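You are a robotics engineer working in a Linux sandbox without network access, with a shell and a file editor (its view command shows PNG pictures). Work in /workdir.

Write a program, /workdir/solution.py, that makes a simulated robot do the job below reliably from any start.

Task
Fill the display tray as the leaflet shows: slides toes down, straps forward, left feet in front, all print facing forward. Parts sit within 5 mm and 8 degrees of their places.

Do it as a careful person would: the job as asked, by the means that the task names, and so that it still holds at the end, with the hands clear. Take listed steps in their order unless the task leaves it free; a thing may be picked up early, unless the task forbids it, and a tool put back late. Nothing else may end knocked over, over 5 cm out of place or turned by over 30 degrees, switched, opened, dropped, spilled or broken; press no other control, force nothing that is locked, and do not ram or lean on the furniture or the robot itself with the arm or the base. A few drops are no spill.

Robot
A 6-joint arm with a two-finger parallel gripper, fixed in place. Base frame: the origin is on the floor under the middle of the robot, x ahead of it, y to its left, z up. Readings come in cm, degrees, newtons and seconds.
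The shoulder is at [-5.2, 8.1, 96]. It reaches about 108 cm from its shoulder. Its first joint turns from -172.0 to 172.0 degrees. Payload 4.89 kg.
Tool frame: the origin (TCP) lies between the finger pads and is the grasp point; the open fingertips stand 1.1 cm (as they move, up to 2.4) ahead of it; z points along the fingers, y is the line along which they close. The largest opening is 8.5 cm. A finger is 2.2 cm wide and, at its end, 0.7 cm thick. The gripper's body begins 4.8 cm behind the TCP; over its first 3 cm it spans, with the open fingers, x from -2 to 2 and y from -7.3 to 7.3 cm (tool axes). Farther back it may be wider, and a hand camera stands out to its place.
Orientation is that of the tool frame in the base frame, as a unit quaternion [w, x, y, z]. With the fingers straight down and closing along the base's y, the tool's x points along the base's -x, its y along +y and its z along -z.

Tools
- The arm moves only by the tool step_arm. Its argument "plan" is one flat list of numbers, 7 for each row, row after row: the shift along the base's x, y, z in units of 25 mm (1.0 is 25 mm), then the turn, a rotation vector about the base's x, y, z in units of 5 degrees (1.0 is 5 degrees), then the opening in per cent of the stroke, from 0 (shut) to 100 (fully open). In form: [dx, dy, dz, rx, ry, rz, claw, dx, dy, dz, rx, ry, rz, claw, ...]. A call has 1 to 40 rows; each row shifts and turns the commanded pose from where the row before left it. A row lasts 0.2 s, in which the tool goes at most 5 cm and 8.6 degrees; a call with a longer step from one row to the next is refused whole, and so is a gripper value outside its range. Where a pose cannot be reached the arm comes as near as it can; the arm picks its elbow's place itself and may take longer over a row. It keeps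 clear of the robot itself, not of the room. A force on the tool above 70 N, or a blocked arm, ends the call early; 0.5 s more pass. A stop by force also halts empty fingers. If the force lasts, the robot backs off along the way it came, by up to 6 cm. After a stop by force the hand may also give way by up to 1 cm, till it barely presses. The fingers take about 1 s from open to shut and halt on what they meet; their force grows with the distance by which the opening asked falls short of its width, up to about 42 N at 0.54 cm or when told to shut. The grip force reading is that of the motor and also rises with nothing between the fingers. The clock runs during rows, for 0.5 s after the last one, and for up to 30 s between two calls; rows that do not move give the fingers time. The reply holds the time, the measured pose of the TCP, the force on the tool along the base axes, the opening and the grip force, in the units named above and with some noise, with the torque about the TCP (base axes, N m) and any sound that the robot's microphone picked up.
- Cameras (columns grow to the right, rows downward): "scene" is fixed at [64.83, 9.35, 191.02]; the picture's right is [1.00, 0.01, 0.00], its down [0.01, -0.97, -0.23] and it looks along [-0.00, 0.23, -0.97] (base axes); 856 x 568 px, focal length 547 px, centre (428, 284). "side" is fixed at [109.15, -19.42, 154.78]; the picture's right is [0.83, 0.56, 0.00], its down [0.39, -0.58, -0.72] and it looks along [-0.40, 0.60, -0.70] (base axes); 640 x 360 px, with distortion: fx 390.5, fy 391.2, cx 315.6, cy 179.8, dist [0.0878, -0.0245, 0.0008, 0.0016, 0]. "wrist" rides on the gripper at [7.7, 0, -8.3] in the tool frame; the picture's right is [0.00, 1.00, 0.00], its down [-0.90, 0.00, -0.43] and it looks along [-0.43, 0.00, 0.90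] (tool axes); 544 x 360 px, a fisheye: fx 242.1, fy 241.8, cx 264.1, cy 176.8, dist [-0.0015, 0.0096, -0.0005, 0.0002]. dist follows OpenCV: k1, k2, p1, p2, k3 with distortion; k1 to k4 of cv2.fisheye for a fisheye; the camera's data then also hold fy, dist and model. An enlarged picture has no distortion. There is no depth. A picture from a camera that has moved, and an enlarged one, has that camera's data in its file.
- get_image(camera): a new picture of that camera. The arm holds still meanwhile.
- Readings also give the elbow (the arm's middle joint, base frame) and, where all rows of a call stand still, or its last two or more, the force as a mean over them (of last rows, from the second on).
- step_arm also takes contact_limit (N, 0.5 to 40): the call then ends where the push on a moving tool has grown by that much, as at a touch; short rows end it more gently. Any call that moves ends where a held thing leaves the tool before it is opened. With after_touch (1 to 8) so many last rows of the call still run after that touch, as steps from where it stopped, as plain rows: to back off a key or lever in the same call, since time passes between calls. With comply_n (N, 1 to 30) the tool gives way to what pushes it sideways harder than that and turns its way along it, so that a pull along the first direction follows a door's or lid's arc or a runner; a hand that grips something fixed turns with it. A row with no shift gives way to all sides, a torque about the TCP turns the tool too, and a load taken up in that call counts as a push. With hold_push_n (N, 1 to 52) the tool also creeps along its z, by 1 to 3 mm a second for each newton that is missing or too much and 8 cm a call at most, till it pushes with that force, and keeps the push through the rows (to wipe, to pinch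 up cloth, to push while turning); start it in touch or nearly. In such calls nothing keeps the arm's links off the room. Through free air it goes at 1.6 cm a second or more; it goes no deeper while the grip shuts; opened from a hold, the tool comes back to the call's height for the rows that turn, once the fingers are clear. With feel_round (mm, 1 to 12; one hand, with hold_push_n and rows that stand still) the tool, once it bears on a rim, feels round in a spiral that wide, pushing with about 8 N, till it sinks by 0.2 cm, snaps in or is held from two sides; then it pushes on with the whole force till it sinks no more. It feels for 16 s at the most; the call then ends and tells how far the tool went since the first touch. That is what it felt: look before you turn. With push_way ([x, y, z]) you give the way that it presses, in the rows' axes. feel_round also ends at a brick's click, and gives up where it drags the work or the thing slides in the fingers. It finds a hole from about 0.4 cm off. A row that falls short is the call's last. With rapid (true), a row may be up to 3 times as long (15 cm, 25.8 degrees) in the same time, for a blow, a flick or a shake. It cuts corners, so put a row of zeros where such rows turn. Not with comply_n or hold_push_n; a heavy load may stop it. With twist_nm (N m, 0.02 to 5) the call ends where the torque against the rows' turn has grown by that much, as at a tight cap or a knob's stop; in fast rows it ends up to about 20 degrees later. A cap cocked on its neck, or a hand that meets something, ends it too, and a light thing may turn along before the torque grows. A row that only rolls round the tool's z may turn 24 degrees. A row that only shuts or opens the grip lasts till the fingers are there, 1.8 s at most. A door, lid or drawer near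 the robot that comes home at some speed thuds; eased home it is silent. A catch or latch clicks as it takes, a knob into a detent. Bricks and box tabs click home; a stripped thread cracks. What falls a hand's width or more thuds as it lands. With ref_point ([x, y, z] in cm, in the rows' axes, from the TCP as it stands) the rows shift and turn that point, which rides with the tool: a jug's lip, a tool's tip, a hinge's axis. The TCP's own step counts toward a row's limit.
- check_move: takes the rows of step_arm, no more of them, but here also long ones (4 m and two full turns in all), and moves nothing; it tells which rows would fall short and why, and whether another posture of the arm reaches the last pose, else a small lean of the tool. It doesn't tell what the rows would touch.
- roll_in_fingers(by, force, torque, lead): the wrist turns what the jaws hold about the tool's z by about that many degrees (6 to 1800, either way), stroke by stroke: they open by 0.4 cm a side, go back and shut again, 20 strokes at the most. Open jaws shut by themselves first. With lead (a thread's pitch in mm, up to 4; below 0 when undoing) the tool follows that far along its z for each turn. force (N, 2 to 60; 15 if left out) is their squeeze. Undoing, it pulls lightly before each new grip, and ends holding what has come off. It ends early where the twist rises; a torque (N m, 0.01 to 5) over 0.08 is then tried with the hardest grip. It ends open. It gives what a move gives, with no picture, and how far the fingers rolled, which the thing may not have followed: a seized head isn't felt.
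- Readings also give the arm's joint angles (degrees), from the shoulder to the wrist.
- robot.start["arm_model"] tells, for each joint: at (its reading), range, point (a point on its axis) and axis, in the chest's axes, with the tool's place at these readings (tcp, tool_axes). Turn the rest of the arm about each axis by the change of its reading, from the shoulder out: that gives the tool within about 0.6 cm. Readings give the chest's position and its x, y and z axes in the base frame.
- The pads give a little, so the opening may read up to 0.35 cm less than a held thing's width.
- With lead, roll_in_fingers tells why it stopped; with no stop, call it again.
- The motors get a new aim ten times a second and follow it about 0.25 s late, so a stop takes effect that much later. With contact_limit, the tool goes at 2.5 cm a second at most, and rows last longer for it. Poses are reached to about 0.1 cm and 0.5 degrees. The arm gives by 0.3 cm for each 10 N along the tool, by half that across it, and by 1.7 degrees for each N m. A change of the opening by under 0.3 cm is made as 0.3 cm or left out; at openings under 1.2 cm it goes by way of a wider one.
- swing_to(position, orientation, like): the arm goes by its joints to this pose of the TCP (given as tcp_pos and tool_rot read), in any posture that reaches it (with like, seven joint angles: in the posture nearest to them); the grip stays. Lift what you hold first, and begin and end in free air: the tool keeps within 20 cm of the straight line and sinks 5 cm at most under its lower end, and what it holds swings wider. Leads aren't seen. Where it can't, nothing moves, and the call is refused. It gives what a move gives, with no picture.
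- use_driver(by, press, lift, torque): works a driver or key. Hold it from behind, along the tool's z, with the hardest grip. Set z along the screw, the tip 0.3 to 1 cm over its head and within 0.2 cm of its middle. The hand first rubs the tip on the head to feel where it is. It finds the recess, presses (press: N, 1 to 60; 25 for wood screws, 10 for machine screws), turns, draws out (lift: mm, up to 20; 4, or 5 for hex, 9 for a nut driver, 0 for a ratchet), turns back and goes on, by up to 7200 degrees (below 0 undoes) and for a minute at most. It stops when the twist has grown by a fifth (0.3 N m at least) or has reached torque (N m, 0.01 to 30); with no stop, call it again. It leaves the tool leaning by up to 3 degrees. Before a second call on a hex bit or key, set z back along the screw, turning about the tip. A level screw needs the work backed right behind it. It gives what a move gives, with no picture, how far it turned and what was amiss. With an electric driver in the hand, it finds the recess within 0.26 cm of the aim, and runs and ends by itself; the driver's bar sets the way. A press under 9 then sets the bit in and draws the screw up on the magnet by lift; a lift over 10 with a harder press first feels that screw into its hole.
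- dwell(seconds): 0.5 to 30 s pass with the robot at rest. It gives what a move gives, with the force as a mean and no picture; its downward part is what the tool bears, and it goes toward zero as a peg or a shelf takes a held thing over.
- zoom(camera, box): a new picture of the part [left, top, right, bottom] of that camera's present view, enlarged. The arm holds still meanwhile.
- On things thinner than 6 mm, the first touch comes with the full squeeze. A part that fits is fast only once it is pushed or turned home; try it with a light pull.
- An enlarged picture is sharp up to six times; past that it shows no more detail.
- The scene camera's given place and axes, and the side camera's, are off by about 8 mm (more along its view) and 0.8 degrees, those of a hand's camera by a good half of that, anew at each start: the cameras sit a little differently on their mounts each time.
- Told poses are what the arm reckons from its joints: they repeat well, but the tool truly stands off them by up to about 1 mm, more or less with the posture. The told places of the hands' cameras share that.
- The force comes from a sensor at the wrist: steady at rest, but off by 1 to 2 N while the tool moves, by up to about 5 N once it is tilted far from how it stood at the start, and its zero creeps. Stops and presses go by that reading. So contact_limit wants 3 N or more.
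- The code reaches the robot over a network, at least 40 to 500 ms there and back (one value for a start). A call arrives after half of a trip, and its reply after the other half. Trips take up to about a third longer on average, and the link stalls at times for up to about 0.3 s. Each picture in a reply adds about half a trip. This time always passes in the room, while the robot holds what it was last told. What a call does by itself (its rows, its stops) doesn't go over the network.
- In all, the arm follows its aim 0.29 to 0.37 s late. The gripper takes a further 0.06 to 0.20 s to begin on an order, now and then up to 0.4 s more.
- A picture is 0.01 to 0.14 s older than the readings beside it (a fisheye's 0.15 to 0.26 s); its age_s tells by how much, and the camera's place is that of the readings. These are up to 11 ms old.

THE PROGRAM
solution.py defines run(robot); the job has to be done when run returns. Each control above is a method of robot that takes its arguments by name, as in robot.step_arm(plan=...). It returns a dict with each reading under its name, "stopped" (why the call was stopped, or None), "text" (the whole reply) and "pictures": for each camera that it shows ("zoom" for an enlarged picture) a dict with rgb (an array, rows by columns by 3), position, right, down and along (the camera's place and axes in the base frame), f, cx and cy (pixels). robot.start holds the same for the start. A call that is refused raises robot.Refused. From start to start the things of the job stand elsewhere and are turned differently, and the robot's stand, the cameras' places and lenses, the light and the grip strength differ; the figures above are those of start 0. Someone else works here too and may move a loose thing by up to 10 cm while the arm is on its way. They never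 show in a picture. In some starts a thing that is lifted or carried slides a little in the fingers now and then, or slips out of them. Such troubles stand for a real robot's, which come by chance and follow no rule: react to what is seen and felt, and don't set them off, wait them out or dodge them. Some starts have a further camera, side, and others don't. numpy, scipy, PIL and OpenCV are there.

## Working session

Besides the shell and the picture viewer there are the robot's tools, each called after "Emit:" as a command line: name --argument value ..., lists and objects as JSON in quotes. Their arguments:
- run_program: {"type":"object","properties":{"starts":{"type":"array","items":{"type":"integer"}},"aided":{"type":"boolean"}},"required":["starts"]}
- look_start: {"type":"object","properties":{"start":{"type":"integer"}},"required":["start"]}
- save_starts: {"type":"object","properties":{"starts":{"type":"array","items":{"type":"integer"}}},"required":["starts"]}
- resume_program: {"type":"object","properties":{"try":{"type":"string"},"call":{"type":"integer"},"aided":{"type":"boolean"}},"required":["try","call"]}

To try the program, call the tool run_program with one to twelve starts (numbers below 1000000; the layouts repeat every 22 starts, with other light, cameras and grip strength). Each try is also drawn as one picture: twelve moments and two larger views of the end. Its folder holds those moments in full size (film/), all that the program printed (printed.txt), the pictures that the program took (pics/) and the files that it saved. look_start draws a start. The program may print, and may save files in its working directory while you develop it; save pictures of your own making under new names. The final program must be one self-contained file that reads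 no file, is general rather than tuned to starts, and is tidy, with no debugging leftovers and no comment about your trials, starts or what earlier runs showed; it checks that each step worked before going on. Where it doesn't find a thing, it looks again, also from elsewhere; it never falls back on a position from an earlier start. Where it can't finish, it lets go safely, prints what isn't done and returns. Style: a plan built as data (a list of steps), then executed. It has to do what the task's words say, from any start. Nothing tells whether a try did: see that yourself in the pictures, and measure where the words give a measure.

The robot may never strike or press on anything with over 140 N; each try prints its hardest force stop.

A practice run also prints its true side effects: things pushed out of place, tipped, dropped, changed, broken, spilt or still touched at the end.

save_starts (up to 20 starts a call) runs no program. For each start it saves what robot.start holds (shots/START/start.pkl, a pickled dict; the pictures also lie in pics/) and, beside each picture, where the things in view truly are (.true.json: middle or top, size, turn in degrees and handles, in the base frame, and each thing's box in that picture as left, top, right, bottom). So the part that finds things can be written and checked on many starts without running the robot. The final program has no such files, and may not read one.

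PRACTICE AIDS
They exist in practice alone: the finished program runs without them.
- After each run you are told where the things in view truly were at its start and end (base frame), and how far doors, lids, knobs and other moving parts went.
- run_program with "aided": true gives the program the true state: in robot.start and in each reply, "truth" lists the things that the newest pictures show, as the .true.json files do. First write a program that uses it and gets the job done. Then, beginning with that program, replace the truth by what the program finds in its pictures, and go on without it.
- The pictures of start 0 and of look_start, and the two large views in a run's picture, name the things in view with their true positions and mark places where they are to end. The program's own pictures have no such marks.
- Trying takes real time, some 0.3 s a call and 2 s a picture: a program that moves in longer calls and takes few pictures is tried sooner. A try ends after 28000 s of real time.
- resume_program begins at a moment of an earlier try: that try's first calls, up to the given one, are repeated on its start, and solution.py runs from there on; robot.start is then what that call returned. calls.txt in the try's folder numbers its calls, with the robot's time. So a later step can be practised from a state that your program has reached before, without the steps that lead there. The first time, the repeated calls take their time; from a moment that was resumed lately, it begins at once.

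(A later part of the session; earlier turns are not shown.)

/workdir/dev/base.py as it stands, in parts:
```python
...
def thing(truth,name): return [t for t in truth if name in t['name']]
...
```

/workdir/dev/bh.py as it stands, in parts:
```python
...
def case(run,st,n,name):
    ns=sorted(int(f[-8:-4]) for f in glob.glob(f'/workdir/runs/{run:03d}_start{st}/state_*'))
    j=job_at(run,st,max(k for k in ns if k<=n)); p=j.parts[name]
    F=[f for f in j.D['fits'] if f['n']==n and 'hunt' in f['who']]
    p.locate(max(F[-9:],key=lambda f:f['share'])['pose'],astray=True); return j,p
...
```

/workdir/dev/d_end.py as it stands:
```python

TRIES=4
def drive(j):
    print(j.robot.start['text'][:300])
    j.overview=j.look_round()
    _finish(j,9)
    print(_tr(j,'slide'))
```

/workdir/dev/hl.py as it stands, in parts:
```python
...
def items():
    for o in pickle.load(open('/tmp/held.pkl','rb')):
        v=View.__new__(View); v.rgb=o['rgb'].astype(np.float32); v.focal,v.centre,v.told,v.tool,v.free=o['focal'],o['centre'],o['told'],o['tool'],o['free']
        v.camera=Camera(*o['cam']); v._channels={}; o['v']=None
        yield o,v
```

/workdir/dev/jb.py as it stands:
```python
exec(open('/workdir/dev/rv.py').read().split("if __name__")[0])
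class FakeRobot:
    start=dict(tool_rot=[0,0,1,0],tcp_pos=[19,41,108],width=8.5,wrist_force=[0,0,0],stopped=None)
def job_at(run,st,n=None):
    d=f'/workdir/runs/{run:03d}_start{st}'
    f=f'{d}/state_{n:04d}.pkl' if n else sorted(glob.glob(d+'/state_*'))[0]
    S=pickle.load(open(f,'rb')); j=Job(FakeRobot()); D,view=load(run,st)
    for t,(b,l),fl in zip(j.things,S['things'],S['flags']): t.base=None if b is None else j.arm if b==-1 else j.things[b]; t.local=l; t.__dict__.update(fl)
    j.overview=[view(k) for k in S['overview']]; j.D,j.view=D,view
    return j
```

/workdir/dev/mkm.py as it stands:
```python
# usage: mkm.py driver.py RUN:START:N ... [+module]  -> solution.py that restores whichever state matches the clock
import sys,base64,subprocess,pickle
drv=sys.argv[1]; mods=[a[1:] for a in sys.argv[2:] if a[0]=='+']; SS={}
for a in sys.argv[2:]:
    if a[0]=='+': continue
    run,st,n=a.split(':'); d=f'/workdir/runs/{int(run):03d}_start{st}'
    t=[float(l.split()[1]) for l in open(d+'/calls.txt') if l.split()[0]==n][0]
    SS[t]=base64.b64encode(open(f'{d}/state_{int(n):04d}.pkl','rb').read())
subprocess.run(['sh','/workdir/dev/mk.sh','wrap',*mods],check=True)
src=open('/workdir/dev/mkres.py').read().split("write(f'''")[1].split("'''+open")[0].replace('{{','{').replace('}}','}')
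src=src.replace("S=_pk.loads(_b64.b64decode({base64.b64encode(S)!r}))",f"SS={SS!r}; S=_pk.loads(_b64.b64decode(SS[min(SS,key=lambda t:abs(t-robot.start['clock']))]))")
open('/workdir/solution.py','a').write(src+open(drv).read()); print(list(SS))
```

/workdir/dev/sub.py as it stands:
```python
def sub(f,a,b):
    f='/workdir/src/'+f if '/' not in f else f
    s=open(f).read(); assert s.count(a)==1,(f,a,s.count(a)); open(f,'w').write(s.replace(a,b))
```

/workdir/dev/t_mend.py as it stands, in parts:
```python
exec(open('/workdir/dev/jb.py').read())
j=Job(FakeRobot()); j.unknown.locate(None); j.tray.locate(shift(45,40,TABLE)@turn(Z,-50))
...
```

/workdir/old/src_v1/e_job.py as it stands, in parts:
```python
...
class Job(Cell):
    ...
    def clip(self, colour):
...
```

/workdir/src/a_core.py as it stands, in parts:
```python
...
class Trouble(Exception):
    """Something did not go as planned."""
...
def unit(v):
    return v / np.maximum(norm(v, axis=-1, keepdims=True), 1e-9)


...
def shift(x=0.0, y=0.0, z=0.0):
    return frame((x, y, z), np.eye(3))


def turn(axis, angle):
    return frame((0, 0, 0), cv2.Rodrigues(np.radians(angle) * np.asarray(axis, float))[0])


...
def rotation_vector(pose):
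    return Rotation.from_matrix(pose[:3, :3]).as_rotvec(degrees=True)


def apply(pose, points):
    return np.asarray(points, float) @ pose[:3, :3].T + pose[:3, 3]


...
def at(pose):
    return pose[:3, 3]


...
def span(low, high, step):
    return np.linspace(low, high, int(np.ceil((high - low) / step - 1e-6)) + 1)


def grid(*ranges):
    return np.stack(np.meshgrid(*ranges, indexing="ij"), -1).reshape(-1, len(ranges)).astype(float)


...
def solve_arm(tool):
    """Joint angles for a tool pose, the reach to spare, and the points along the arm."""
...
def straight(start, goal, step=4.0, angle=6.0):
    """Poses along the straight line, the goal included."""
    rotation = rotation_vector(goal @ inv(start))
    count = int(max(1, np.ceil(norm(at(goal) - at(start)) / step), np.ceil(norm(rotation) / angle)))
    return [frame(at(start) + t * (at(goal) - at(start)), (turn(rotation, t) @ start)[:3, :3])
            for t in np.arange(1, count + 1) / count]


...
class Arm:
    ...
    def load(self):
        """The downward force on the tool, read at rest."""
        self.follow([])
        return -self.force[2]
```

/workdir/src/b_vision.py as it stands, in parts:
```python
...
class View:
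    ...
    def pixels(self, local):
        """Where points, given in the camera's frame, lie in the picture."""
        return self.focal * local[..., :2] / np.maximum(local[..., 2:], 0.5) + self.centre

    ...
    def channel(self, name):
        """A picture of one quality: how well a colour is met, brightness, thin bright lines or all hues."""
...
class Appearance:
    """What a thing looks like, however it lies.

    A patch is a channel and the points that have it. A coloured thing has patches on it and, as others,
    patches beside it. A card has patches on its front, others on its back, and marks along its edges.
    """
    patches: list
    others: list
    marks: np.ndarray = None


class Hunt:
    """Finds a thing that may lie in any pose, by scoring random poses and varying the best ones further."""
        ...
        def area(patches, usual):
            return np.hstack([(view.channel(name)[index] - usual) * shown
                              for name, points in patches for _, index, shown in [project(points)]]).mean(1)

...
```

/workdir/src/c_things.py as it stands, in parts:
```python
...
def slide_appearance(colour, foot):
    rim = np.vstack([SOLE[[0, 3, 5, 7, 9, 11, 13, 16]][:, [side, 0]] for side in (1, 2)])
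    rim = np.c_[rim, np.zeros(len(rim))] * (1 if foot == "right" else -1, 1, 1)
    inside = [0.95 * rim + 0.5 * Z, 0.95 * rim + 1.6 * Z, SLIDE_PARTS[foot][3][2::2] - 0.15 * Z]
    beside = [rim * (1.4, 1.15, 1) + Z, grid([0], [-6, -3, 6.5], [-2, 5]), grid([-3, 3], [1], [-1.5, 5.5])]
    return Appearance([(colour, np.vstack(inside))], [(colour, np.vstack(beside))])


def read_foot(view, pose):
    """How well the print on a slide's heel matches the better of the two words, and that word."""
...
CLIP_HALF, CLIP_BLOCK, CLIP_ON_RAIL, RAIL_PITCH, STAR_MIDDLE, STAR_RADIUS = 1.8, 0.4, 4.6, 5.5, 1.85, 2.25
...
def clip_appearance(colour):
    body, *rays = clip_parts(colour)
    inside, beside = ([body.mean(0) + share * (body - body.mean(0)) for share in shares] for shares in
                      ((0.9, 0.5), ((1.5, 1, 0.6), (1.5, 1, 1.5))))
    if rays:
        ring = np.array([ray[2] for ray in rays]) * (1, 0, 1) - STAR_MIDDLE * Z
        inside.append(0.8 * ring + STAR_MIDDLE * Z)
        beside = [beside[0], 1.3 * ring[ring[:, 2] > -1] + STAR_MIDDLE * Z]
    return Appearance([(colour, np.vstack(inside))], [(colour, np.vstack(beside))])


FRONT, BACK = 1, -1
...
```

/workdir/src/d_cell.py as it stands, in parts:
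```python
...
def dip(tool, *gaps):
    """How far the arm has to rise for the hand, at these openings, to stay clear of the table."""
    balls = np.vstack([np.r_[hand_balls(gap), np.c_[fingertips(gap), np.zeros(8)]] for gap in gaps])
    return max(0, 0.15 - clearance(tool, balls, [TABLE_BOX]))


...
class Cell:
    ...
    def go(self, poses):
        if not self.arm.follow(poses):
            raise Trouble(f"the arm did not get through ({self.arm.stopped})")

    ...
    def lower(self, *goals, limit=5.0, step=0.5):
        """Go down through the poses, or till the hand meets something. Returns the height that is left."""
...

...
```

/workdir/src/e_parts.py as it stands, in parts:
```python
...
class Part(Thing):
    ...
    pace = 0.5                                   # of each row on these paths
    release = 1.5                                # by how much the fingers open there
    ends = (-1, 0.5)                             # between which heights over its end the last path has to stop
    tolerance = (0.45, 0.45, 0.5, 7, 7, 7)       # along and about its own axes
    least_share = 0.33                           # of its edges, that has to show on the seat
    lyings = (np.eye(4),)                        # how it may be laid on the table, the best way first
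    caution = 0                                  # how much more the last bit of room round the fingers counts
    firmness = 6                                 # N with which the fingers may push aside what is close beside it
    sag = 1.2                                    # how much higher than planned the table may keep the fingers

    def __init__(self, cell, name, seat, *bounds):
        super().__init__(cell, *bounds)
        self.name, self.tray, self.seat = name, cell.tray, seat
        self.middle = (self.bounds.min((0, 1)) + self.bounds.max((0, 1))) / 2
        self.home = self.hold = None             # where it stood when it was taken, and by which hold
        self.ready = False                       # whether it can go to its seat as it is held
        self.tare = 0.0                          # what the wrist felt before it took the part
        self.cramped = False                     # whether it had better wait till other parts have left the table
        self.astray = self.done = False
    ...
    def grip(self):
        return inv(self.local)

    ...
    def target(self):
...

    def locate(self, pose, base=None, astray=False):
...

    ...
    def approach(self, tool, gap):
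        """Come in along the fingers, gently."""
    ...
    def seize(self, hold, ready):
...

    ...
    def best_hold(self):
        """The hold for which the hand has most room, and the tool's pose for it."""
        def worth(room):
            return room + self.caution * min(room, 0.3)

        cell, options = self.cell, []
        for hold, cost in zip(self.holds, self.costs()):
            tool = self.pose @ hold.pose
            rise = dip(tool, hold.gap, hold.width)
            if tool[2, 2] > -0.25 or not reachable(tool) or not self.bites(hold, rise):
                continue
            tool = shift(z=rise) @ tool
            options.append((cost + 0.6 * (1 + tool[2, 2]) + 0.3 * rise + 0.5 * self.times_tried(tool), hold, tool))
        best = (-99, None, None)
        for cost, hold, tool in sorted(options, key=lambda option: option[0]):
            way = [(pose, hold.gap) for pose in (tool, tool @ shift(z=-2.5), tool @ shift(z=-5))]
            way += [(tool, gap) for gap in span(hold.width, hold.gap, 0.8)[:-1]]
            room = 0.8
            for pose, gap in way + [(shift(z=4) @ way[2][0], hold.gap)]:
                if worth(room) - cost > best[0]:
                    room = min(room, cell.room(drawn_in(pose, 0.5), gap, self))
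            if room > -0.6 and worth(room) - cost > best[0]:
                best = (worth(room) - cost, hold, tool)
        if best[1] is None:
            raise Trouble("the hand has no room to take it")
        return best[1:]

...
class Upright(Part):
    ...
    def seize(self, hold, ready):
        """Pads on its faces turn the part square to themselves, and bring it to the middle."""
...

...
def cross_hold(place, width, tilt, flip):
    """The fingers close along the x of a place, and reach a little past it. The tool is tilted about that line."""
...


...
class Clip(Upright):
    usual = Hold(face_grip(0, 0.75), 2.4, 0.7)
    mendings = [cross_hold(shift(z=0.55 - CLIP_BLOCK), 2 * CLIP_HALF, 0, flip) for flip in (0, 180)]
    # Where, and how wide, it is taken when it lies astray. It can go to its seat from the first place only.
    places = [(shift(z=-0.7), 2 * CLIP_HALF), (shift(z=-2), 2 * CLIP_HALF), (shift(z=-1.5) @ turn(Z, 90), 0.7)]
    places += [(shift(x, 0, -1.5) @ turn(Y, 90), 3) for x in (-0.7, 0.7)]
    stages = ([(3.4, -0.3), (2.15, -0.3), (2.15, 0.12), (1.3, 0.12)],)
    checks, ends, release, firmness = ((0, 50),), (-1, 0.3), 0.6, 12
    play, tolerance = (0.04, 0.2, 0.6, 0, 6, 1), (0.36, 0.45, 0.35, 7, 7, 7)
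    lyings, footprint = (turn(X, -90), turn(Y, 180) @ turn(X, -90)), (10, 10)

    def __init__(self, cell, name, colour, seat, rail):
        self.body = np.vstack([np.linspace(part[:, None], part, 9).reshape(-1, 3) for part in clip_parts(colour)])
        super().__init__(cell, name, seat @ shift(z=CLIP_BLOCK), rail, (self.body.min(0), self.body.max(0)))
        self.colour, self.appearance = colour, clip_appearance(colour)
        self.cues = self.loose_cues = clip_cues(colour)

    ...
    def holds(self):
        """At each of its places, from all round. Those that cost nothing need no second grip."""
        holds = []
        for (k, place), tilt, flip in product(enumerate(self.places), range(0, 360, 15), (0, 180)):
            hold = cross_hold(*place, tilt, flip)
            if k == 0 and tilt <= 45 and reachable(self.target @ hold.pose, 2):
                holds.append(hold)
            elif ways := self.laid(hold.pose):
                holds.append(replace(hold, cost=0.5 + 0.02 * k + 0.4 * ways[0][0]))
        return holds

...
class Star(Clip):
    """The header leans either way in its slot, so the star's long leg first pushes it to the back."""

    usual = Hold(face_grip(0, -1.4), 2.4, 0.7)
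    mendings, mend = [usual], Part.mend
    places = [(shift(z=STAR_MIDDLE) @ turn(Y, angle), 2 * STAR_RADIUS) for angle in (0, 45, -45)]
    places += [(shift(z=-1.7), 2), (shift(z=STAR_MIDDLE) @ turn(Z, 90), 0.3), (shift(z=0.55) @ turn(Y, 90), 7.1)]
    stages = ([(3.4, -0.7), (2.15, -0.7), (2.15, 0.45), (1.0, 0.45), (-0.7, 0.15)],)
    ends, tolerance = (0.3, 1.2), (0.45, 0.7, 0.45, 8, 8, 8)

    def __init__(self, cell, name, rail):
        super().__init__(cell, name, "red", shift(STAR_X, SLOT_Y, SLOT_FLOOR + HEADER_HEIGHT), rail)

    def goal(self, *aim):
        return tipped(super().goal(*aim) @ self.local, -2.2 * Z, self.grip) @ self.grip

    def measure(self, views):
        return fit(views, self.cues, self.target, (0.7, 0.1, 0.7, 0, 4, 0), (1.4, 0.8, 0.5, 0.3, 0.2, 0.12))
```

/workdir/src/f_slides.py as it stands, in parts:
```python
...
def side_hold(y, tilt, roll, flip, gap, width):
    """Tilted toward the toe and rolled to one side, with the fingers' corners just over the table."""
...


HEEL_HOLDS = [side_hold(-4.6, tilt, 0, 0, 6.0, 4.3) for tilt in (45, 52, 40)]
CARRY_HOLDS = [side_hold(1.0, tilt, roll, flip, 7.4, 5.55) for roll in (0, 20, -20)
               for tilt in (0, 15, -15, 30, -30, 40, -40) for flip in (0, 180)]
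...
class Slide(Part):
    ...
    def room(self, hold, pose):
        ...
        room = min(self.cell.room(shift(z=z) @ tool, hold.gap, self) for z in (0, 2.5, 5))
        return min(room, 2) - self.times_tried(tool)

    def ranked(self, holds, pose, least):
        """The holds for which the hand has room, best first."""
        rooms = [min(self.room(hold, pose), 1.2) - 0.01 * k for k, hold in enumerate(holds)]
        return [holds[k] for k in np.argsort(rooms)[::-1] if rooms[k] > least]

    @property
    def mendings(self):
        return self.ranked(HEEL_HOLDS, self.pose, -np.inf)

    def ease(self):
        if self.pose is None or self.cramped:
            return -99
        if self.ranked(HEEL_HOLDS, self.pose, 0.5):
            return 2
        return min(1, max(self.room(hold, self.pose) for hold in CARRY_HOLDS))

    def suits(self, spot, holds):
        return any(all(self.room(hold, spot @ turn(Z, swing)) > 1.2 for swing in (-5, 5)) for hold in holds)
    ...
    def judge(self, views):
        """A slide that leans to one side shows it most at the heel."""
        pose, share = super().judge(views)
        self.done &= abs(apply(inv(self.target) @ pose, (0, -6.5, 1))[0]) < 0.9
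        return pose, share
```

View /workdir/v/a.png

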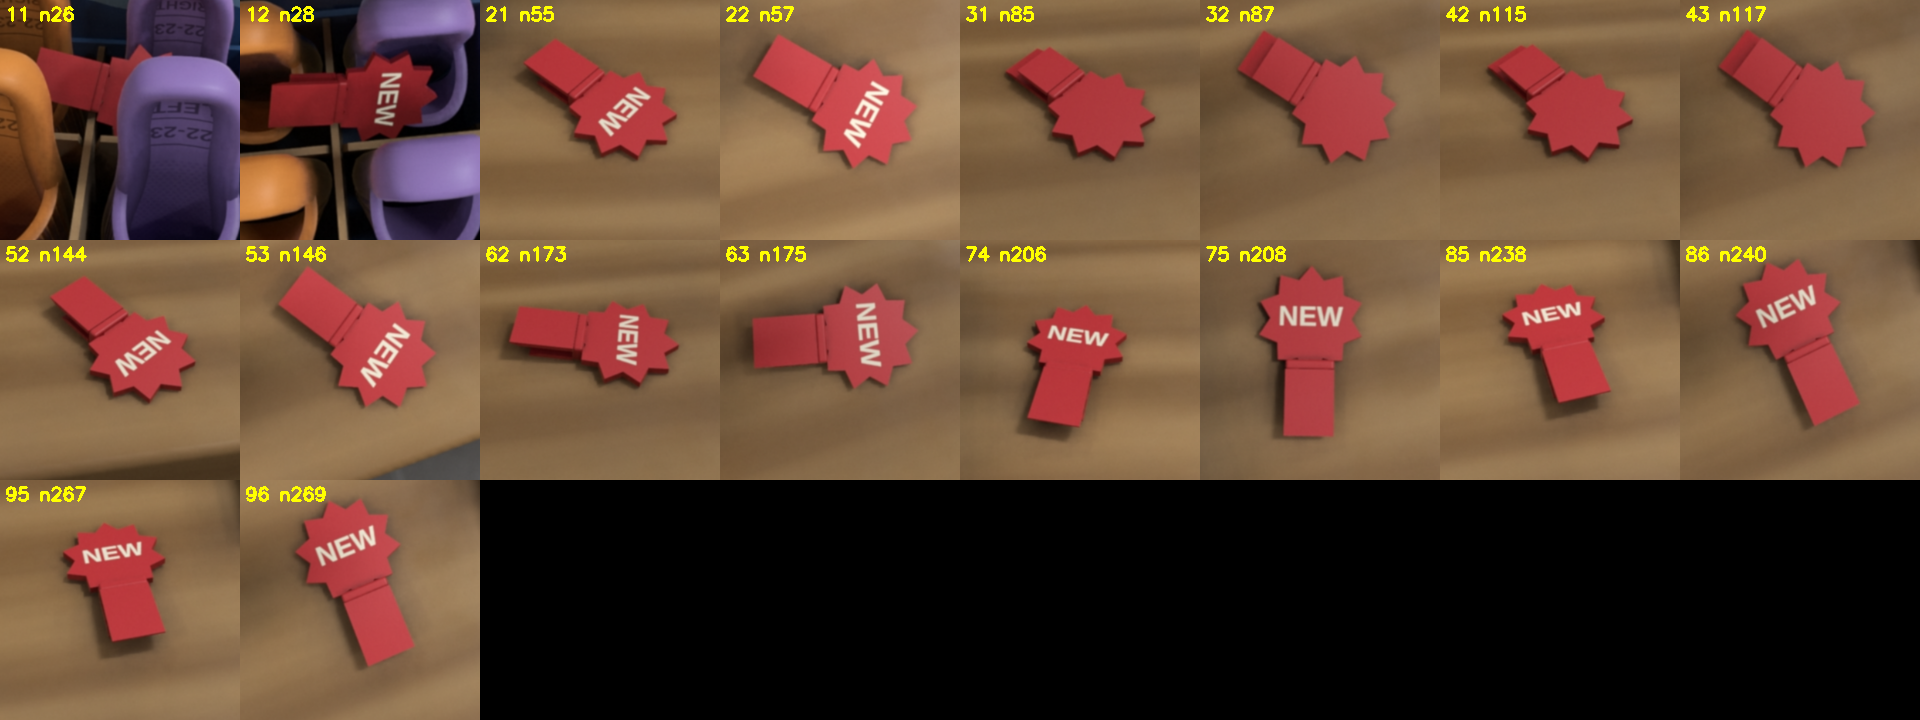

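```bash
cd /workdir; sed -n 300,379p src/b_vision.py; cat > dev/t_star2.py <<'EOF'
exec(open('/workdir/dev/jb.py').read())
for run,st in ((74,309),(69,204),(69,238),(69,217),(69,247),(69,274),(69,290),(68,228),(68,236)):
    try: j=job_at(run,st,int(sorted(glob.glob(f'/workdir/runs/{run:03d}_start{st}/state_*'))[-1][-8:-4]))
    except Exception as e: continue
    s=j.parts['star']
    print(st,[(t,f,round(j.room(s.target@h.pose,5.7,s,j.parts['header']),1),int(solve_arm(s.target@h.pose)[0][4])) for t in (45,60,75,90) for f in (0,180) for h in [cross_hold(*s.places[0],t,f)]])
D,view=load(74,309)
G={}
for f in D['fits']:
    if f['who'].startswith('hunt'): G.setdefault(tuple(f['views']),[]).append(f)
word=grid(span(-1.3,1.3,.13),[-.15],STAR_MIDDLE+span(-.35,.35,.12))
for ks,fs in G.items():
    f=max(fs,key=lambda f:f['share']); out=[]
    for k in ks:
        v=view(k); px=v.pixels(apply(inv(v.pose)@f['pose'],word))
        out.append([map_coordinates(v.channel(c),px[:,::-1].T,order=1).mean().round(2).item() for c in ('red','grey')])
    print(ks,out)
EOF
python3 dev/t_star2.py | sed 's/np.float64//g'
```

```text
    """
    patches: list
    others: list
    marks: np.ndarray = None


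class Hunt:
    """Finds a thing that may lie in any pose, by scoring random poses and varying the best ones further."""

    # poses kept, rounds, cm and degrees of change, pixels by which edges may be off
    STAGES = ((2500, 10, 2.0, 16, 11), (800, 25, 1.2, 10, 7), (250, 50, 0.7, 6, 4), (80, 80, 0.35, 3, 2.5))

    def __init__(self, appearance, views, boxes, decoys):
        """Nothing is sought behind the boxes, nor in line with the decoys, which are boxes too."""
        self.appearance, self.views, self.depths = appearance, views, []
        self.body = np.vstack([points for _, points in appearance.patches])
        self.random = np.random.default_rng(0)
        for view in views:
            rows, columns = view.free.shape
            rays = (grid(range(1, rows, 3), range(1, columns, 3))[:, ::-1] - view.centre) / view.focal
            eye, far = at(view.pose), apply(view.pose, 100 * np.c_[rays, np.ones(len(rays))])
            depth = 100 * free_share(eye, far, boxes) * (free_share(eye, far, decoys) == 1)
            depth = cv2.resize(depth.reshape((rows + 1) // 3, -1), (columns, rows), interpolation=cv2.INTER_NEAREST)
            self.depths.append(np.pad((depth * view.free)[1:-1, 1:-1], 1))

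    def evidence(self, view, depth, poses, slack):
        """How much one view speaks for each pose. Hidden points add nothing."""
        local, thing = (inv(view.pose) @ poses).astype(np.float32), self.appearance

        def project(points):
            points = points.astype(np.float32) @ local[:, :3, :3].transpose(0, 2, 1) + local[:, None, :3, 3]
            spot = view.pixels(points)
            column, row = np.moveaxis(np.clip(spot + 0.5, 0, np.array(depth.shape[::-1]) - 1).astype(int), 2, 0)
            return spot, (row, column), points[..., 2] < depth[row, column] + 0.7

        def area(patches, usual):
            return np.hstack([(view.channel(name)[index] - usual) * shown
                              for name, points in patches for _, index, shown in [project(points)]]).mean(1)

        if thing.marks is None:
            return area(thing.patches, 0.4) - 0.6 * area(thing.others, 0)
        facing = np.sum(local[:, :3, 1] * unit(local[:, :3, 3]), axis=1)
        face = np.where(facing > 0, area(thing.patches, 0.9), area(thing.others, 0.9))
        spot, (row, column), shown = project(thing.marks[:, :3])
        way = project(thing.marks[:, :3] + thing.marks[:, 3:6])[0] - spot
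        sheet = np.round(bearing(np.moveaxis(way, 2, 0)) / 22.5).astype(int) % 8
        near = 1 / (1 + (view.line_distances[sheet, row, column] / slack) ** 2)
        edges = np.mean((near - 0.3) * shown * np.minimum(norm(way, axis=2) / 5, 1), axis=1)
        return edges + face * np.minimum(2 * abs(facing), 0.8)

    def score(self, poses, slack=2.5):
        return np.mean([self.evidence(*pair, poses, slack) for pair in zip(self.views, self.depths)], axis=0)

    def varied(self, poses, reach, angle):
        """Each pose shifted and turned about its middle at random, and kept over the table."""
        change = self.random.normal(size=(len(poses), 6)) * self.random.uniform(0.1, 1, (len(poses), 6))
        poses, middle = poses.copy(), self.body.mean(0)
        places = poses[:, :3, :3] @ middle + poses[:, :3, 3] + reach * change[:, :3]
        poses[:, :3, :3] = poses[:, :3, :3] @ Rotation.from_rotvec(angle * change[:, 3:], degrees=True).as_matrix()
        poses[:, :3, 3] = places - poses[:, :3, :3] @ middle
        poses[:, 2, 3] = np.maximum(poses[:, 2, 3], TABLE - (poses[:, 2, :3] @ self.body.T).min(1))
        return poses

    def best(self, seeds, count):
        """The best poses that differ from each other, starting near the seeds and far round them."""
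        seeds = np.array(seeds)[np.arange(15000) % len(seeds)]
        poses = np.vstack([self.varied(seeds, *spread) for spread in ((2, 15), (6, 60), (10, 150), (16, 150))])
        scores = np.hstack([self.score(batch, 12) for batch in np.split(poses, 20)])
        for keep, rounds, reach, angle, slack in self.STAGES:
            poses = poses[np.argsort(-scores)[:keep]]
            scores = self.score(poses, slack)
            for _ in range(rounds):
                variants = self.varied(poses, reach, angle)
                gains = self.score(variants, slack) - scores
                poses[gains > 0], scores = variants[gains > 0], scores + np.maximum(gains, 0)
        found = []
        for pose in poses[np.argsort(-scores)]:
            if all(abs(apply(pose, self.body) - apply(other, self.body)).max() > 2 for other in found):
                found.append(pose)
        return found[:count]
309 [(45, 0, (8.2), 75), (45, 180, (8.2), 75), (60, 0, (8.1), 71), (60, 180, (6.7), 71), (75, 0, -99, 67), (75, 180, (3.5), 67), (90, 0, -99, 66), (90, 180, (0.4), 66)]
204 [(45, 0, -99, 88), (45, 180, (8.0), 88), (60, 0, -99, 87), (60, 180, (6.6), 87), (75, 0, -99, 87), (75, 180, (3.5), 87), (90, 0, -99, 87), (90, 180, (0.5), 87)]
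238 [(45, 0, (8.1), 81), (45, 180, (8.1), 81), (60, 0, -99, 79), (60, 180, (6.5), 79), (75, 0, -99, 77), (75, 180, (3.2), 77), (90, 0, -99, 76), (90, 180, (0.2), 76)]
217 [(45, 0, (8.1), 81), (45, 180, (8.1), 81), (60, 0, -99, 79), (60, 180, (6.6), 79), (75, 0, -99, 77), (75, 180, (3.4), 77), (90, 0, -99, 76), (90, 180, (0.3), 76)]
247 [(45, 0, (8.1), 81), (45, 180, (8.1), 81), (60, 0, -99, 78), (60, 180, (6.3), 78), (75, 0, -99, 76), (75, 180, (3.1), 76), (90, 0, -99, 75), (90, 180, (0.1), 75)]
274 [(45, 0, -99, 88), (45, 180, (8.2), 88), (60, 0, -99, 88), (60, 180, (6.4), 88), (75, 0, -99, 88), (75, 180, (3.2), 88), (90, 0, -99, 88), (90, 180, (0.0), 88)]
290 [(45, 0, -99, 86), (45, 180, (8.0), 86), (60, 0, -99, 85), (60, 180, (6.6), 85), (75, 0, -99, 85), (75, 180, (3.4), 85), (90, 0, -99, 84), (90, 180, (0.4), 84)]
228 [(45, 0, -99, 95), (45, 180, (8.1), 95), (60, 0, -99, 97), (60, 180, (6.6), 97), (75, 0, -99, 98), (75, 180, (3.5), 98), (90, 0, -99, 99), (90, 180, (0.5), 99)]
236 [(45, 0, (8.1), 78), (45, 180, (8.1), 78), (60, 0, (8.0), 74), (60, 180, (6.7), 74), (75, 0, -99, 71), (75, 180, (3.5), 71), (90, 0, -99, 70), (90, 180, (0.4), 70)]
(10, 11, 12, 13) [[0.1599999964237213, 0.3199999928474426], [0.0, 0.0], [0.1899999976158142, 0.25999999046325684], [0.27000001072883606, 0.18000000715255737]]
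(20, 21, 22, 23) [[0.3400000035762787, 0.18000000715255737], [0.33000001311302185, 0.18000000715255737], [0.3799999952316284, 0.20999999344348907], [0.5099999904632568, 0.11999999731779099]]
(30, 31, 32, 33) [[1.0, 0.0], [1.0, 0.0], [1.0, 0.0], [1.0, 0.0]]
(41, 42, 43, 44) [[1.0, 0.0], [1.0, 0.0], [1.0, 0.0], [1.0, 0.0]]
(51, 52, 53, 54) [[0.30000001192092896, 0.18000000715255737], [0.28999999165534973, 0.17000000178813934], [0.3499999940395355, 0.20000000298023224], [0.5899999737739563, 0.07999999821186066]]
(61, 62, 63, 64) [[0.4000000059604645, 0.1899999976158142], [0.3199999928474426, 0.1599999964237213], [0.3499999940395355, 0.2199999988079071], [0.3499999940395355, 0.15000000596046448]]
(73, 74, 75, 76) [[0.2199999988079071, 0.18000000715255737], [0.3400000035762787, 0.14000000059604645], [0.3499999940395355, 0.23000000417232513], [0.10000000149011612, 0.23999999463558197]]
(84, 85, 86, 87) [[0.3199999928474426, 0.14000000059604645], [0.3499999940395355, 0.1599999964237213], [0.3799999952316284, 0.20999999344348907], [0.12999999523162842, 0.20000000298023224]]
(94, 95, 96, 97) [[0.23999999463558197, 0.15000000596046448], [0.36000001430511475, 0.14000000059604645], [0.36000001430511475, 0.20999999344348907], [0.07999999821186066, 0.2199999988079071]]
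```

```bash
cd /workdir; python3 - <<'EOF'
exec(open('/workdir/dev/sub.py').read())
sub('b_vision.py','''    patches beside it. A card has patches on its front, others on its back, and marks along its edges.
    """
    patches: list
    others: list
    marks: np.ndarray = None
''','''    patches beside it. A card has patches on its front, others on its back, and marks along its edges.
    A word is a patch where print breaks up the colour on the front alone.
    """
    patches: list
    others: list
    marks: np.ndarray = None
    words: list = None
''')
sub('b_vision.py','''        if thing.marks is None:
            return area(thing.patches, 0.4) - 0.6 * area(thing.others, 0)
        facing = np.sum(local[:, :3, 1] * unit(local[:, :3, 3]), axis=1)
''','''        facing = np.sum(local[:, :3, 1] * unit(local[:, :3, 3]), axis=1)
        if thing.marks is None:
            blank = area(thing.words, 0.7) * np.clip(2 * facing, -1, 1) if thing.words else 0
            return area(thing.patches, 0.4) - 0.6 * area(thing.others, 0) - 0.25 * blank
''')
sub('c_things.py','''    if rays:
        ring =''','''    words = []
    if rays:
        ring =''')
sub('c_things.py','''    return Appearance([(colour, np.vstack(inside))], [(colour, np.vstack(beside))])


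FRONT''','''        words = [(colour, grid(span(-1.3, 1.3, 0.27), [0], STAR_MIDDLE + span(-0.3, 0.3, 0.3)))]
    return Appearance([(colour, np.vstack(inside))], [(colour, np.vstack(beside))], words=words)


FRONT''')
sub('e_parts.py','''    sag = 1.2                                    # how much higher than planned the table may keep the fingers
''','''    sag = 1.2                                    # how much higher than planned the table may keep the fingers
    graze = 0.0                                  # how much nearer than usual the fingers come to the table for it
''')
sub('e_parts.py','''            rise = dip(tool, hold.gap, hold.width)
            if tool''','''            rise = max(0, dip(tool, hold.gap, hold.width) - self.graze)
            if tool''')
sub('e_parts.py','''    checks, ends, release, firmness = ((0, 50),), (-1, 0.3), 0.6, 12
''','''    steepest = 45                                # degrees by which the hand may tilt forward at the seat
    checks, ends, release, firmness = ((0, 50),), (-1, 0.3), 0.6, 12
''')
sub('e_parts.py','''            if k == 0 and tilt <= 45 and''','''            if k == 0 and tilt <= self.steepest and''')
sub('e_parts.py','''    ends, tolerance = (0.3, 1.2), (0.45, 0.7, 0.45, 8, 8, 8)
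''','''    steepest, graze, ends, tolerance = 75, 0.2, (0.3, 1.2), (0.45, 0.7, 0.45, 8, 8, 8)
''')
sub('f_slides.py','''    @property
    def mendings(self):
        return self.ranked(HEEL_HOLDS, self.pose, -np.inf)

''','')
sub('f_slides.py','''CARRY_HOLDS =''','''SEATED_HOLD = side_hold(-4.6, 70, 0, 0, 5.4, 4.3)
CARRY_HOLDS =''')
sub('f_slides.py','''        self.done &= abs(apply(inv(self.target) @ pose, (0, -6.5, 1))[0]) < 0.9
        return pose, share
''','''        self.done &= abs(self.heel_aside(pose)) < 0.9
        return pose, share

    def heel_aside(self, pose):
        return apply(inv(self.target) @ pose, (0, -6.5, 1))[0]

    def seize_seated(self):
        """The slide may lean toward the next one. The fingers first bring the narrow top of its heel to the middle."""
        arm, hold, error, aside = self.cell.arm, SEATED_HOLD, inv(self.target) @ self.pose, self.heel_aside(self.pose)
        self.locate(self.target @ shift(0, *at(error)[1:]) @ turn(X, rotation_vector(error)[0]), self.tray)
        self.approach(self.pose @ shift(aside, -1.7) @ hold.pose, hold.gap - 0.3)
        arm.grip(hold.width)
        self.cell.go(straight(arm.pose, self.pose @ shift(y=-1.7) @ hold.pose, 0.4))
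        arm.grip(hold.gap)
        self.cell.lower(self.pose @ hold.pose, limit=6)
        self.seize(hold, True)
''')
EOF
python3 dev/mkm.py dev/d_end.py 73:309:559 73:302:685
```

```text
[1273.1, 1529.2]
```

Emit:
resume_program --try "073_start302" --call 685 --aided true

```text
start 302: the program ran to its end; ended at 1627 s after 42 calls; force stops 0; side effects: none; picture: runs/076_start302/film.png
truly, at the start (base frame, cm): display tray middle [54.8, 52.9, 79.6], turned -48.0 degrees; long divider middle [43.5, 44.4, 79.2], turned -49.0 degrees; short divider middle [72.1, 16.4, 79.2], turned 45.0 degrees; short divider middle [74.5, 13.9, 79.2], turned 45.0 degrees; short divider middle [77.0, 11.5, 79.2], turned 45.0 degrees; pink left-foot toddler slide middle [28.1, 55.9, 76.4], turned -44.0 degrees; pink right-foot toddler slide middle [80.1, 32.2, 76.4], turned 117.0 degrees; pink size clip middle [38.6, 38.5, 77.1], turned -46.0 degrees; green left-foot toddler slide middle [56.8, 26.2, 76.4], turned -45.0 degrees; green right-foot toddler slide middle [47.0, 84.2, 76.4], turned -14.0 degrees; green size clip middle [31.0, 46.5, 77.1], turned -46.0 degrees; orange left-foot toddler slide middle [16.2, 74.3, 76.4], turned 132.0 degrees; orange right-foot toddler slide middle [73.4, 43.4, 76.4], turned -39.0 degrees; orange size clip middle [42.4, 34.6, 77.1], turned -46.0 degrees; purple left-foot toddler slide middle [65.1, 19.6, 76.4], turned 135.0 degrees; purple right-foot toddler slide middle [23.8, 64.0, 76.4], turned -37.0 degrees
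truly, at the end (base frame, cm): display tray middle [55.6, 53.2, 79.6], turned -48.0 degrees; long divider middle [55.4, 53.0, 79.1], turned -48.0 degrees; short divider middle [50.9, 58.0, 79.1], turned 41.0 degrees; short divider middle [55.4, 53.0, 79.1], turned 41.0 degrees; short divider middle [60.0, 47.9, 79.1], turned 46.0 degrees; pink left-foot toddler slide middle [46.6, 58.9, 81.9], turned 132.0 degrees; pink right-foot toddler slide middle [50.7, 62.6, 81.9], turned 132.0 degrees; pink size clip middle [44.4, 56.8, 83.0], turned -48.0 degrees; green left-foot toddler slide middle [51.2, 53.8, 81.9], turned 132.0 degrees; green right-foot toddler slide middle [55.4, 57.5, 81.9], turned 132.0 degrees; green size clip middle [48.9, 51.8, 83.0], turned -48.0 degrees; orange left-foot toddler slide middle [55.7, 48.9, 81.9], turned 132.0 degrees; orange right-foot toddler slide middle [59.7, 52.6, 81.9], turned 132.0 degrees; orange size clip middle [53.4, 46.9, 83.0], turned -48.0 degrees; purple left-foot toddler slide middle [60.2, 43.8, 81.9], turned 132.0 degrees; purple right-foot toddler slide middle [64.4, 47.2, 81.9], turned 132.0 degrees
1.38 times; it has an f, cx and cy of its own
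filled
[('pink left-fo', [-10.26, -2.87, 7.9], 90), ('pink right-f', [-10.26, 2.65, 7.9], 90), ('green left-f', [-3.39, -2.87, 7.9], 90), ('green right-', [-3.33, 2.73, 7.9], 90), ('orange left-', [3.26, -2.8, 7.9], 90), ('orange right', [3.19, 2.65, 7.9], 90), ('purple left-', [10.06, -2.87, 7.9], 90), ('purple right', [10.35, 2.52, 7.9], 87)]
```

Emit:
resume_program --try "073_start309" --call 559 --aided true

```text
start 309: the program ran to its end; ended at 1800 s after 201 calls; force stops 0; side effects: none; picture: runs/077_start309/film.png
truly, at the start (base frame, cm): display tray middle [55.4, 55.3, 79.6], turned -40.0 degrees; long divider middle [47.4, 47.1, 79.2], turned -42.0 degrees; short divider middle [80.2, 26.5, 79.2], turned 35.0 degrees; short divider middle [82.3, 23.7, 79.2], turned 35.0 degrees; short divider middle [84.3, 20.8, 79.2], turned 35.0 degrees; pink left-foot toddler slide middle [31.5, 58.6, 76.4], turned -42.0 degrees; pink right-foot toddler slide middle [80.7, 39.0, 76.4], turned 141.0 degrees; pink size clip middle [42.2, 41.6, 77.1], turned -49.0 degrees; green left-foot toddler slide middle [61.4, 31.1, 76.4], turned -44.0 degrees; green right-foot toddler slide middle [52.2, 84.3, 76.4], turned -37.0 degrees; green size clip middle [34.9, 49.9, 77.1], turned -49.0 degrees; orange left-foot toddler slide middle [32.7, 84.6, 76.4], turned 123.0 degrees; orange right-foot toddler slide middle [74.2, 44.5, 76.4], turned -43.0 degrees; orange size clip middle [45.8, 37.5, 77.1], turned -49.0 degrees; purple left-foot toddler slide middle [68.6, 26.2, 76.4], turned 136.0 degrees; purple right-foot toddler slide middle [25.0, 66.2, 76.4], turned -47.0 degrees
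truly, at the end (base frame, cm): display tray middle [55.9, 56.1, 79.6], turned -41.0 degrees; long divider middle [55.7, 55.9, 79.1], turned -41.0 degrees; short divider middle [50.6, 60.3, 79.1], turned 48.0 degrees; short divider middle [55.7, 55.9, 79.1], turned 48.0 degrees; short divider middle [60.8, 51.4, 79.1], turned 49.0 degrees; pink left-foot toddler slide middle [46.5, 60.6, 81.9], turned 139.0 degrees; pink right-foot toddler slide middle [49.9, 64.9, 81.9], turned 139.0 degrees; pink size clip middle [44.5, 58.3, 83.0], turned -41.0 degrees; green left-foot toddler slide middle [51.7, 56.0, 81.9], turned 139.0 degrees; green right-foot toddler slide middle [55.2, 60.1, 81.9], turned 138.0 degrees; green size clip middle [49.5, 53.8, 83.0], turned -41.0 degrees; orange left-foot toddler slide middle [56.5, 51.7, 81.9], turned 139.0 degrees; orange right-foot toddler slide middle [60.2, 55.9, 81.9], turned 138.0 degrees; orange size clip middle [54.6, 49.4, 83.0], turned -41.0 degrees; purple left-foot toddler slide middle [61.7, 47.2, 81.9], turned 139.0 degrees; purple right-foot toddler slide middle [65.1, 51.0, 81.9], turned 139.0 degrees
1.40 times; it has an f, cx and cy of its own
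filled
[('pink left-fo', [-10.05, -2.77, 7.9], 90), ('pink right-f', [-10.3, 2.71, 7.9], 90), ('green left-f', [-3.1, -2.83, 7.9], 90), ('green right-', [-3.15, 2.56, 7.9], 90), ('orange left-', [3.34, -2.93, 7.9], 90), ('orange right', [3.38, 2.67, 7.9], 90), ('purple left-', [10.22, -2.91, 7.9], 90), ('purple right', [10.29, 2.19, 7.9], 89)]
```

```bash
cd /workdir; grep -v "  fit \|  scan \|review.* True" runs/076_start302/log.txt | cut -c1-200 | head -50; echo ======; grep -v "  fit \|  scan \|review.* True" runs/077_start309/log.txt | cut -c1-200 | head -70
```

```text
[16 1558s]   judge judge<review purple right slide False [ 0.39 -0.06 -0.16  1.24  1.45  6.02] 0.53
[16 1558s] STEP purple right slide
[22 1580s]   sits advance<_ipart purple right slide False err [ 0.3  -0.12 -0.09  1.63  1.48  9.94] true [9.76 2.39 7.9 ] (180, 87)
[24 1588s]   load approach<seize_seated -1.26 w 5.12
[24 1588s]    NEAR -0.20 orange right slide | purple right slide approach<seize_seated<mend<advance
[26 1593s]   grip seize_seated<mend 4.3 -> 4.33
[28 1596s]   grip seize_seated<mend 5.4 -> 5.45
[29 1598s]    STOP row  touch [-0.5, -0.4, 1.6] w 5.45
[29 1598s]   lower seize_seated<mend left 1.47 off [-0.48  0.01 -1.39 -0.46 -0.23 -0.22] F [-0.5 -0.4  1.6] w 5.45
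[30 1600s] TROUBLE ('it is not in the fingers',) follow<_follow
[31 1601s] TROUBLE ('it is not in the fingers',) follow<_follow
[32 1602s]   grip note_loss<recover 1.5 -> 1.48
[35 1609s]    truth purple right-f [ 64.4  47.2  81.9 132.   87. ] from [ 63.8  47.8  81.9 131.   87. ]
[41 1626s]   sits rescue<advance purple right slide True err [-0.34 -0.13 -0.01  3.25  1.21  0.21] true [10.59  2.41  7.9 ] (181, 87)
[42 1626s] FINAL -0.1+0.2/90 -0.1+0.2/90 +0.0+0.2/90 +0.1+0.3/90 -0.1+0.3/90 -0.2+0.2/90 -0.1+0.2/90 +0.1+0.1/87
[42 1626s] END cpu 6 rss 175
======
[8 1283s] STEP star
[10 1287s]   sits rescue<advance star False err [ 0.11 -0.12  2.    0.    0.    0.04] true None []
[30 1334s]   hunt rescue<advance at [ 7.7  1.7 10.6] tilt 105 true None err None
[30 1334s]   best_hold rescue<advance cost 0.60 gap 8.5 tip [0.7 1.2 0.5] way [ 0.5   0.87 -0.  ] world [-0.02  0.35 -0.94] room -0.1
[32 1348s]   load approach<rescue -0.55 w 8.5
[34 1353s]   grip seize<seize 0.0 -> 6.96
[35 1356s]   rest set_down<advance [ 30.9 -15.9   0.8] z [-0.04  1.    0.  ]
[37 1369s]    STOP row  touch [-0.9, -1.7, 0.9] w 6.96
[37 1369s]   lower lay<set_down left 0.29 off [ 0.15  0.01 -0.25  0.06 -0.26  0.16] F [-0.9 -1.7  0.9] w 6.96
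[38 1370s]   grip open_and_leave<lay 8.5 -> 8.5
[41 1380s]    truth purple right-f [ 65.   50.9  81.9 138.   86. ] from [ 65.1  50.9  81.9 138.   90. ]
[59 1428s]   hunt rescue<advance at [ 30.5 -15.5   0.3] tilt 94 true None err None
[59 1428s]   best_hold rescue<advance cost 0.00 gap 5.9 tip [0.  0.8 1.6] way [ 0.    0.97 -0.26] world [-0.   -0.32 -0.95] room 2.4
[61 1442s]   load approach<rescue 0.01 w 5.92
[63 1448s]    STOP row  2: the held thing left the tool; the commanded pose is now the me [0.2, 0.8, 1.3] w 0.0
[63 1448s] TROUBLE ('it is not in the fingers',) follow<_follow
[64 1449s] TROUBLE ('it is not in the fingers',) follow<_follow
[65 1450s]   grip note_loss<recover 1.5 -> 1.47
[88 1508s]   hunt rescue<advance at [ 30.1 -16.1   0.4] tilt 94 true None err None
[88 1508s]   best_hold rescue<advance cost 0.56 gap 3.4 tip [ 0.   0.6 -1.7] way [ 0.  1. -0.] world [-0.01 -0.06 -1.  ] room 4.0
[90 1518s]   load approach<rescue -0.23 w 3.43
[92 1524s]   grip seize<seize 0.0 -> 1.99
[93 1526s]   rest set_down<advance [ 30.5 -18.8   0.5] z [0.46 0.89 0.  ]
[95 1533s]   lower lay<set_down left -0.04 off [-0.02 -0.06  0.04  0.02 -0.16  0.13] F [ 0.24 -0.69  0.5 ] w 1.99
[96 1535s]   grip open_and_leave<lay 3.4 -> 3.36
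[117 1590s]   hunt rescue<advance at [ 30.2 -18.3   0.4] tilt 94 true None err None
[117 1590s]   best_hold rescue<advance cost 0.00 gap 5.9 tip [0.  0.6 1.3] way [ 0.    0.71 -0.71] world [-0.37 -0.66 -0.65] room 1.4
[119 1602s]   load approach<rescue -0.17 w 5.92
[121 1607s]   grip seize<seize 0.0 -> 4.27
[128 1624s]    STOP row  touch [-0.1, -4.7, 0.5] w 4.27
[128 1624s]   lower feed<put left 1.99 off [-1.62 -0.01 -1.19 -0.3   0.14  0.15] F [-0.1 -4.7  0.5] w 4.27
[131 1630s]    STOP row  touch [0.1, -4.9, 2.3] w 4.27
[131 1630s]   lower feed<put left 1.96 off [-1.58 -0.   -1.2  -0.4  -0.28 -0.18] F [ 0.1 -4.9  2.3] w 4.27
[137 1640s]    STOP row  touch [0.8, -3.9, 1.2] w 4.27
[137 1640s]   lower feed<put left 1.90 off [-1.56  0.   -1.13 -0.14 -0.06 -0.63] F [ 0.8 -3.9  1.2] w 4.27
[143 1650s]    STOP row  touch [-0.6, -4.3, 1.4] w 4.27
[143 1650s]   lower feed<put left 2.01 off [-1.66 -0.04 -1.18 -0.05 -0.17  0.11] F [-0.6 -4.3  1.4] w 4.27
[144 1652s] TROUBLE ('it catches on its way in',) put<advance
[145 1653s]   grip note_loss<recover 0.0 -> 4.27
[148 1660s]    truth display tray [ 55.9  56.1  79.6 -41.    0. ] from [ 55.7  55.8  79.6 -42.    0. ]
[148 1660s]    truth long divider [ 55.7  55.9  79.1 -41.    0. ] from [ 55.5  55.6  79.1 -42.    0. ]
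[148 1660s]    truth pink left-foot [ 46.5  60.6  81.9 139.   90. ] from [ 46.2  60.4  81.9 138.   90. ]
[148 1660s]    truth pink size clip [ 44.5  58.3  83.  -41.    0. ] from [ 44.2  58.1  83.  -42.    0. ]
[148 1660s]    truth green left-foo [ 51.7  56.   81.9 139.   90. ] from [ 51.4  55.8  81.9 138.   90. ]
[148 1660s]    truth green right-fo [ 55.2  60.1  81.9 138.   90. ] from [ 55.   59.8  81.9 137.   90. ]
[148 1660s]    truth green size cli [ 49.5  53.8  83.  -41.    0. ] from [ 49.2  53.7  83.  -42.    0. ]
[148 1660s]    truth orange left-fo [ 56.5  51.7  81.9 139.   90. ] from [ 56.2  51.5  81.9 138.   90. ]
[148 1660s]    truth orange right-f [ 60.2  55.9  81.9 138.   90. ] from [ 59.9  55.6  81.9 137.   90. ]
[148 1660s]    truth orange size cl [ 54.6  49.4  83.  -41.    0. ] from [ 54.2  49.1  83.  -42.    0. ]
[148 1660s]    truth purple left-fo [ 61.7  47.2  81.9 139.   90. ] from [ 61.4  46.9  81.9 138.   90. ]
[148 1660s]    truth purple right-f [ 65.1  51.   81.9 139.   89. ] from [ 65.   50.9  81.9 138.   86. ]
[148 1660s]   rest set_down<advance [ 21.9 -10.2   0.3] z [0.95 0.31 0.  ]
[150 1668s]    STOP row  touch [2.0, 2.8, 4.7] w 0.0
[150 1668s] TROUBLE ('it is not in the fingers',) follow<_follow
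[151 1670s] TROUBLE ('it is not in the fingers',) follow<_follow
[152 1672s]   grip note_loss<recover 1.5 -> 1.47
[175 1726s]   hunt rescue<advance at [21.6 -9.9  0.3] tilt 94 true None err None
[175 1726s]   best_hold rescue<advance cost 0.00 gap 5.9 tip [0.  0.8 1.6] way [ 0.    0.97 -0.26] world [-0.29 -0.14 -0.95] room 2.5
[177 1741s]   load approach<rescue -0.13 w 5.92
[179 1746s]   grip seize<seize 0.0 -> 4.27
[186 1764s]    STOP row  touch [0.3, -4.3, 2.1] w 4.27
[186 1764s]   lower feed<put left 0.51 off [-0.5  -0.04 -0.1  -0.25 -0.29 -0.06] F [ 0.3 -4.3  2.1] w 4.27
[187 1765s]   grip let_go<put 5.1 -> 5.14
[190 1770s]   sits advance<_ipart star True err [ 0.19  0.07 -0.24 -0.   -0.6  -0.  ] true None []
[198 1792s]   judge review<persist star False [ 0.16  0.1  -0.47 -0.    1.2   0.  ] 0.53
[200 1799s]   sits advance<_ipart star True err [ 0.2   0.06 -0.33  0.   -0.08 -0.  ] true None []
[201 1799s] FINAL +0.1+0.3/90 -0.1+0.2/90 +0.3+0.3/90 +0.2+0.1/90 -0.1+0.2/90 -0.0+0.2/90 +0.0+0.2/90 +0.1-0.3/89
[201 1799s] END cpu 82 rss 215
```

```bash
cd /workdir; grep -h "judge review<persist star\|sits advance<_ipart star" runs/06[289]_*/log.txt runs/05[67]_*/log.txt | sed 's/.*star //' | cut -c1-60 | awk '{gsub(/[\[\]]/," "); sub(/err/,""); print $1,$2,$3,$4}' | sort -k4 -n | awk '{printf "%s|",$0} END{print NR}'; python3 - <<'EOF'
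exec(open('/workdir/dev/sub.py').read())
sub('f_slides.py','''        self.approach(self.pose @ shift(aside, -1.7) @ hold.pose, hold.gap - 0.3)
        arm.grip(hold.width)
        self.cell.go(straight(arm.pose, self.pose @ shift(y=-1.7) @ hold.pose, 0.4))
        arm.grip(hold.gap)
        self.cell.lower(self.pose @ hold.pose, limit=6)
''','''        self.approach(self.pose @ shift(aside, -1.2) @ hold.pose, hold.gap)
        self.cell.go(straight(arm.pose, self.pose @ shift(-0.2 * aside, -1.2) @ hold.pose, 0.4))
        if self.cell.lower(self.pose @ hold.pose, limit=8) > 0.5:
            raise Trouble("the fingers did not get round its heel")
''')
sub('f_slides.py','side_hold(-4.6, 70, 0, 0, 5.4, 4.3)','side_hold(-4.6, 70, 0, 0, 5.0, 4.3)')
EOF
python3 dev/mkm.py dev/d_end.py 73:309:559 73:302:685
```

```text
False -0.07 0.04 -0.48|True 0.12 0.07 -0.4|True 0.03 0.01 -0.39|True 0.06 0.08 -0.39|True 0.14 0.02 -0.39|True 0.21 0.05 -0.38|True 0.03 0.06 -0.36|True -0.03 0.03 -0.35|True 0.11 0.07 -0.35|True -0.05 0.05 -0.33|True -0.07 -0.03 -0.33|True 0.05 0.05 -0.31|True 0.08 0.05 -0.31|True -0.01 0.13 -0.3|True 0.04 0.06 -0.3|True 0.1 0.08 -0.3|True -0.01 0.06 -0.29|True 0.13 0.03 -0.29|True -0.05 0.04 -0.28|True -0.01 0.05 -0.27|True -0.02 0.06 -0.27|True 0.01 -0.1 -0.27|True 0.04 0.01 -0.27|True 0.1 0.07 -0.27|True 0.02 0.05 -0.26|True 0.09 -0.02 -0.26|True 0.06 -0. -0.23|True 0.02 -0.04 -0.22|True 0.04 0.06 -0.22|True 0.03 0.07 -0.21|True 0.13 0.09 -0.21|True -0.01 0.06 -0.2|True -0.02 0.05 -0.2|True 0.09 -0.04 -0.19|True 0.11 0.02 -0.19|True 0.04 -0.09 -0.18|True 0.04 0.06 -0.18|True -0.07 0.2 -0.17|True -0.04 0.05 -0.14|True 0.03 0.25 -0.12|True -0.08 0.1 -0.11|True 0.09 0.06 -0.09|True -0.05 0.24 -0.08|True 0.06 0.03 -0.08|True 0.02 0.09 -0.07|True -0.09 0.27 -0.05|True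 0.1 0.29 -0.05|True 0. 0.04 -0.04|True 0.04 0.21 -0.04|True -0.12 0.07 -0.03|True 0.03 0.07 -0.03|True 0.12 0.07 -0.03|True -0.14 0.1 -0.02|True -0.1 0.07 -0.01|True 0.03 0.07 -0.01|False -0. 0. 0.|False -0. 0. 0.|True -0.1 0.22 0.|True -0.21 0.02 0.01|True -0.02 0.21 0.02|True -0.04 0.18 0.02|True 0.19 0.18 0.02|True -0.1 0.13 0.03|True 0.05 0.06 0.03|True -0.03 0.27 0.05|True -0.17 0.18 0.05|True 0.13 0.06 0.05|True 0.03 0.06 0.06|True 0.06 0.07 0.06|True -0.04 0.12 0.07|True 0.02 0.08 0.07|71
[1273.1, 1529.2]
```

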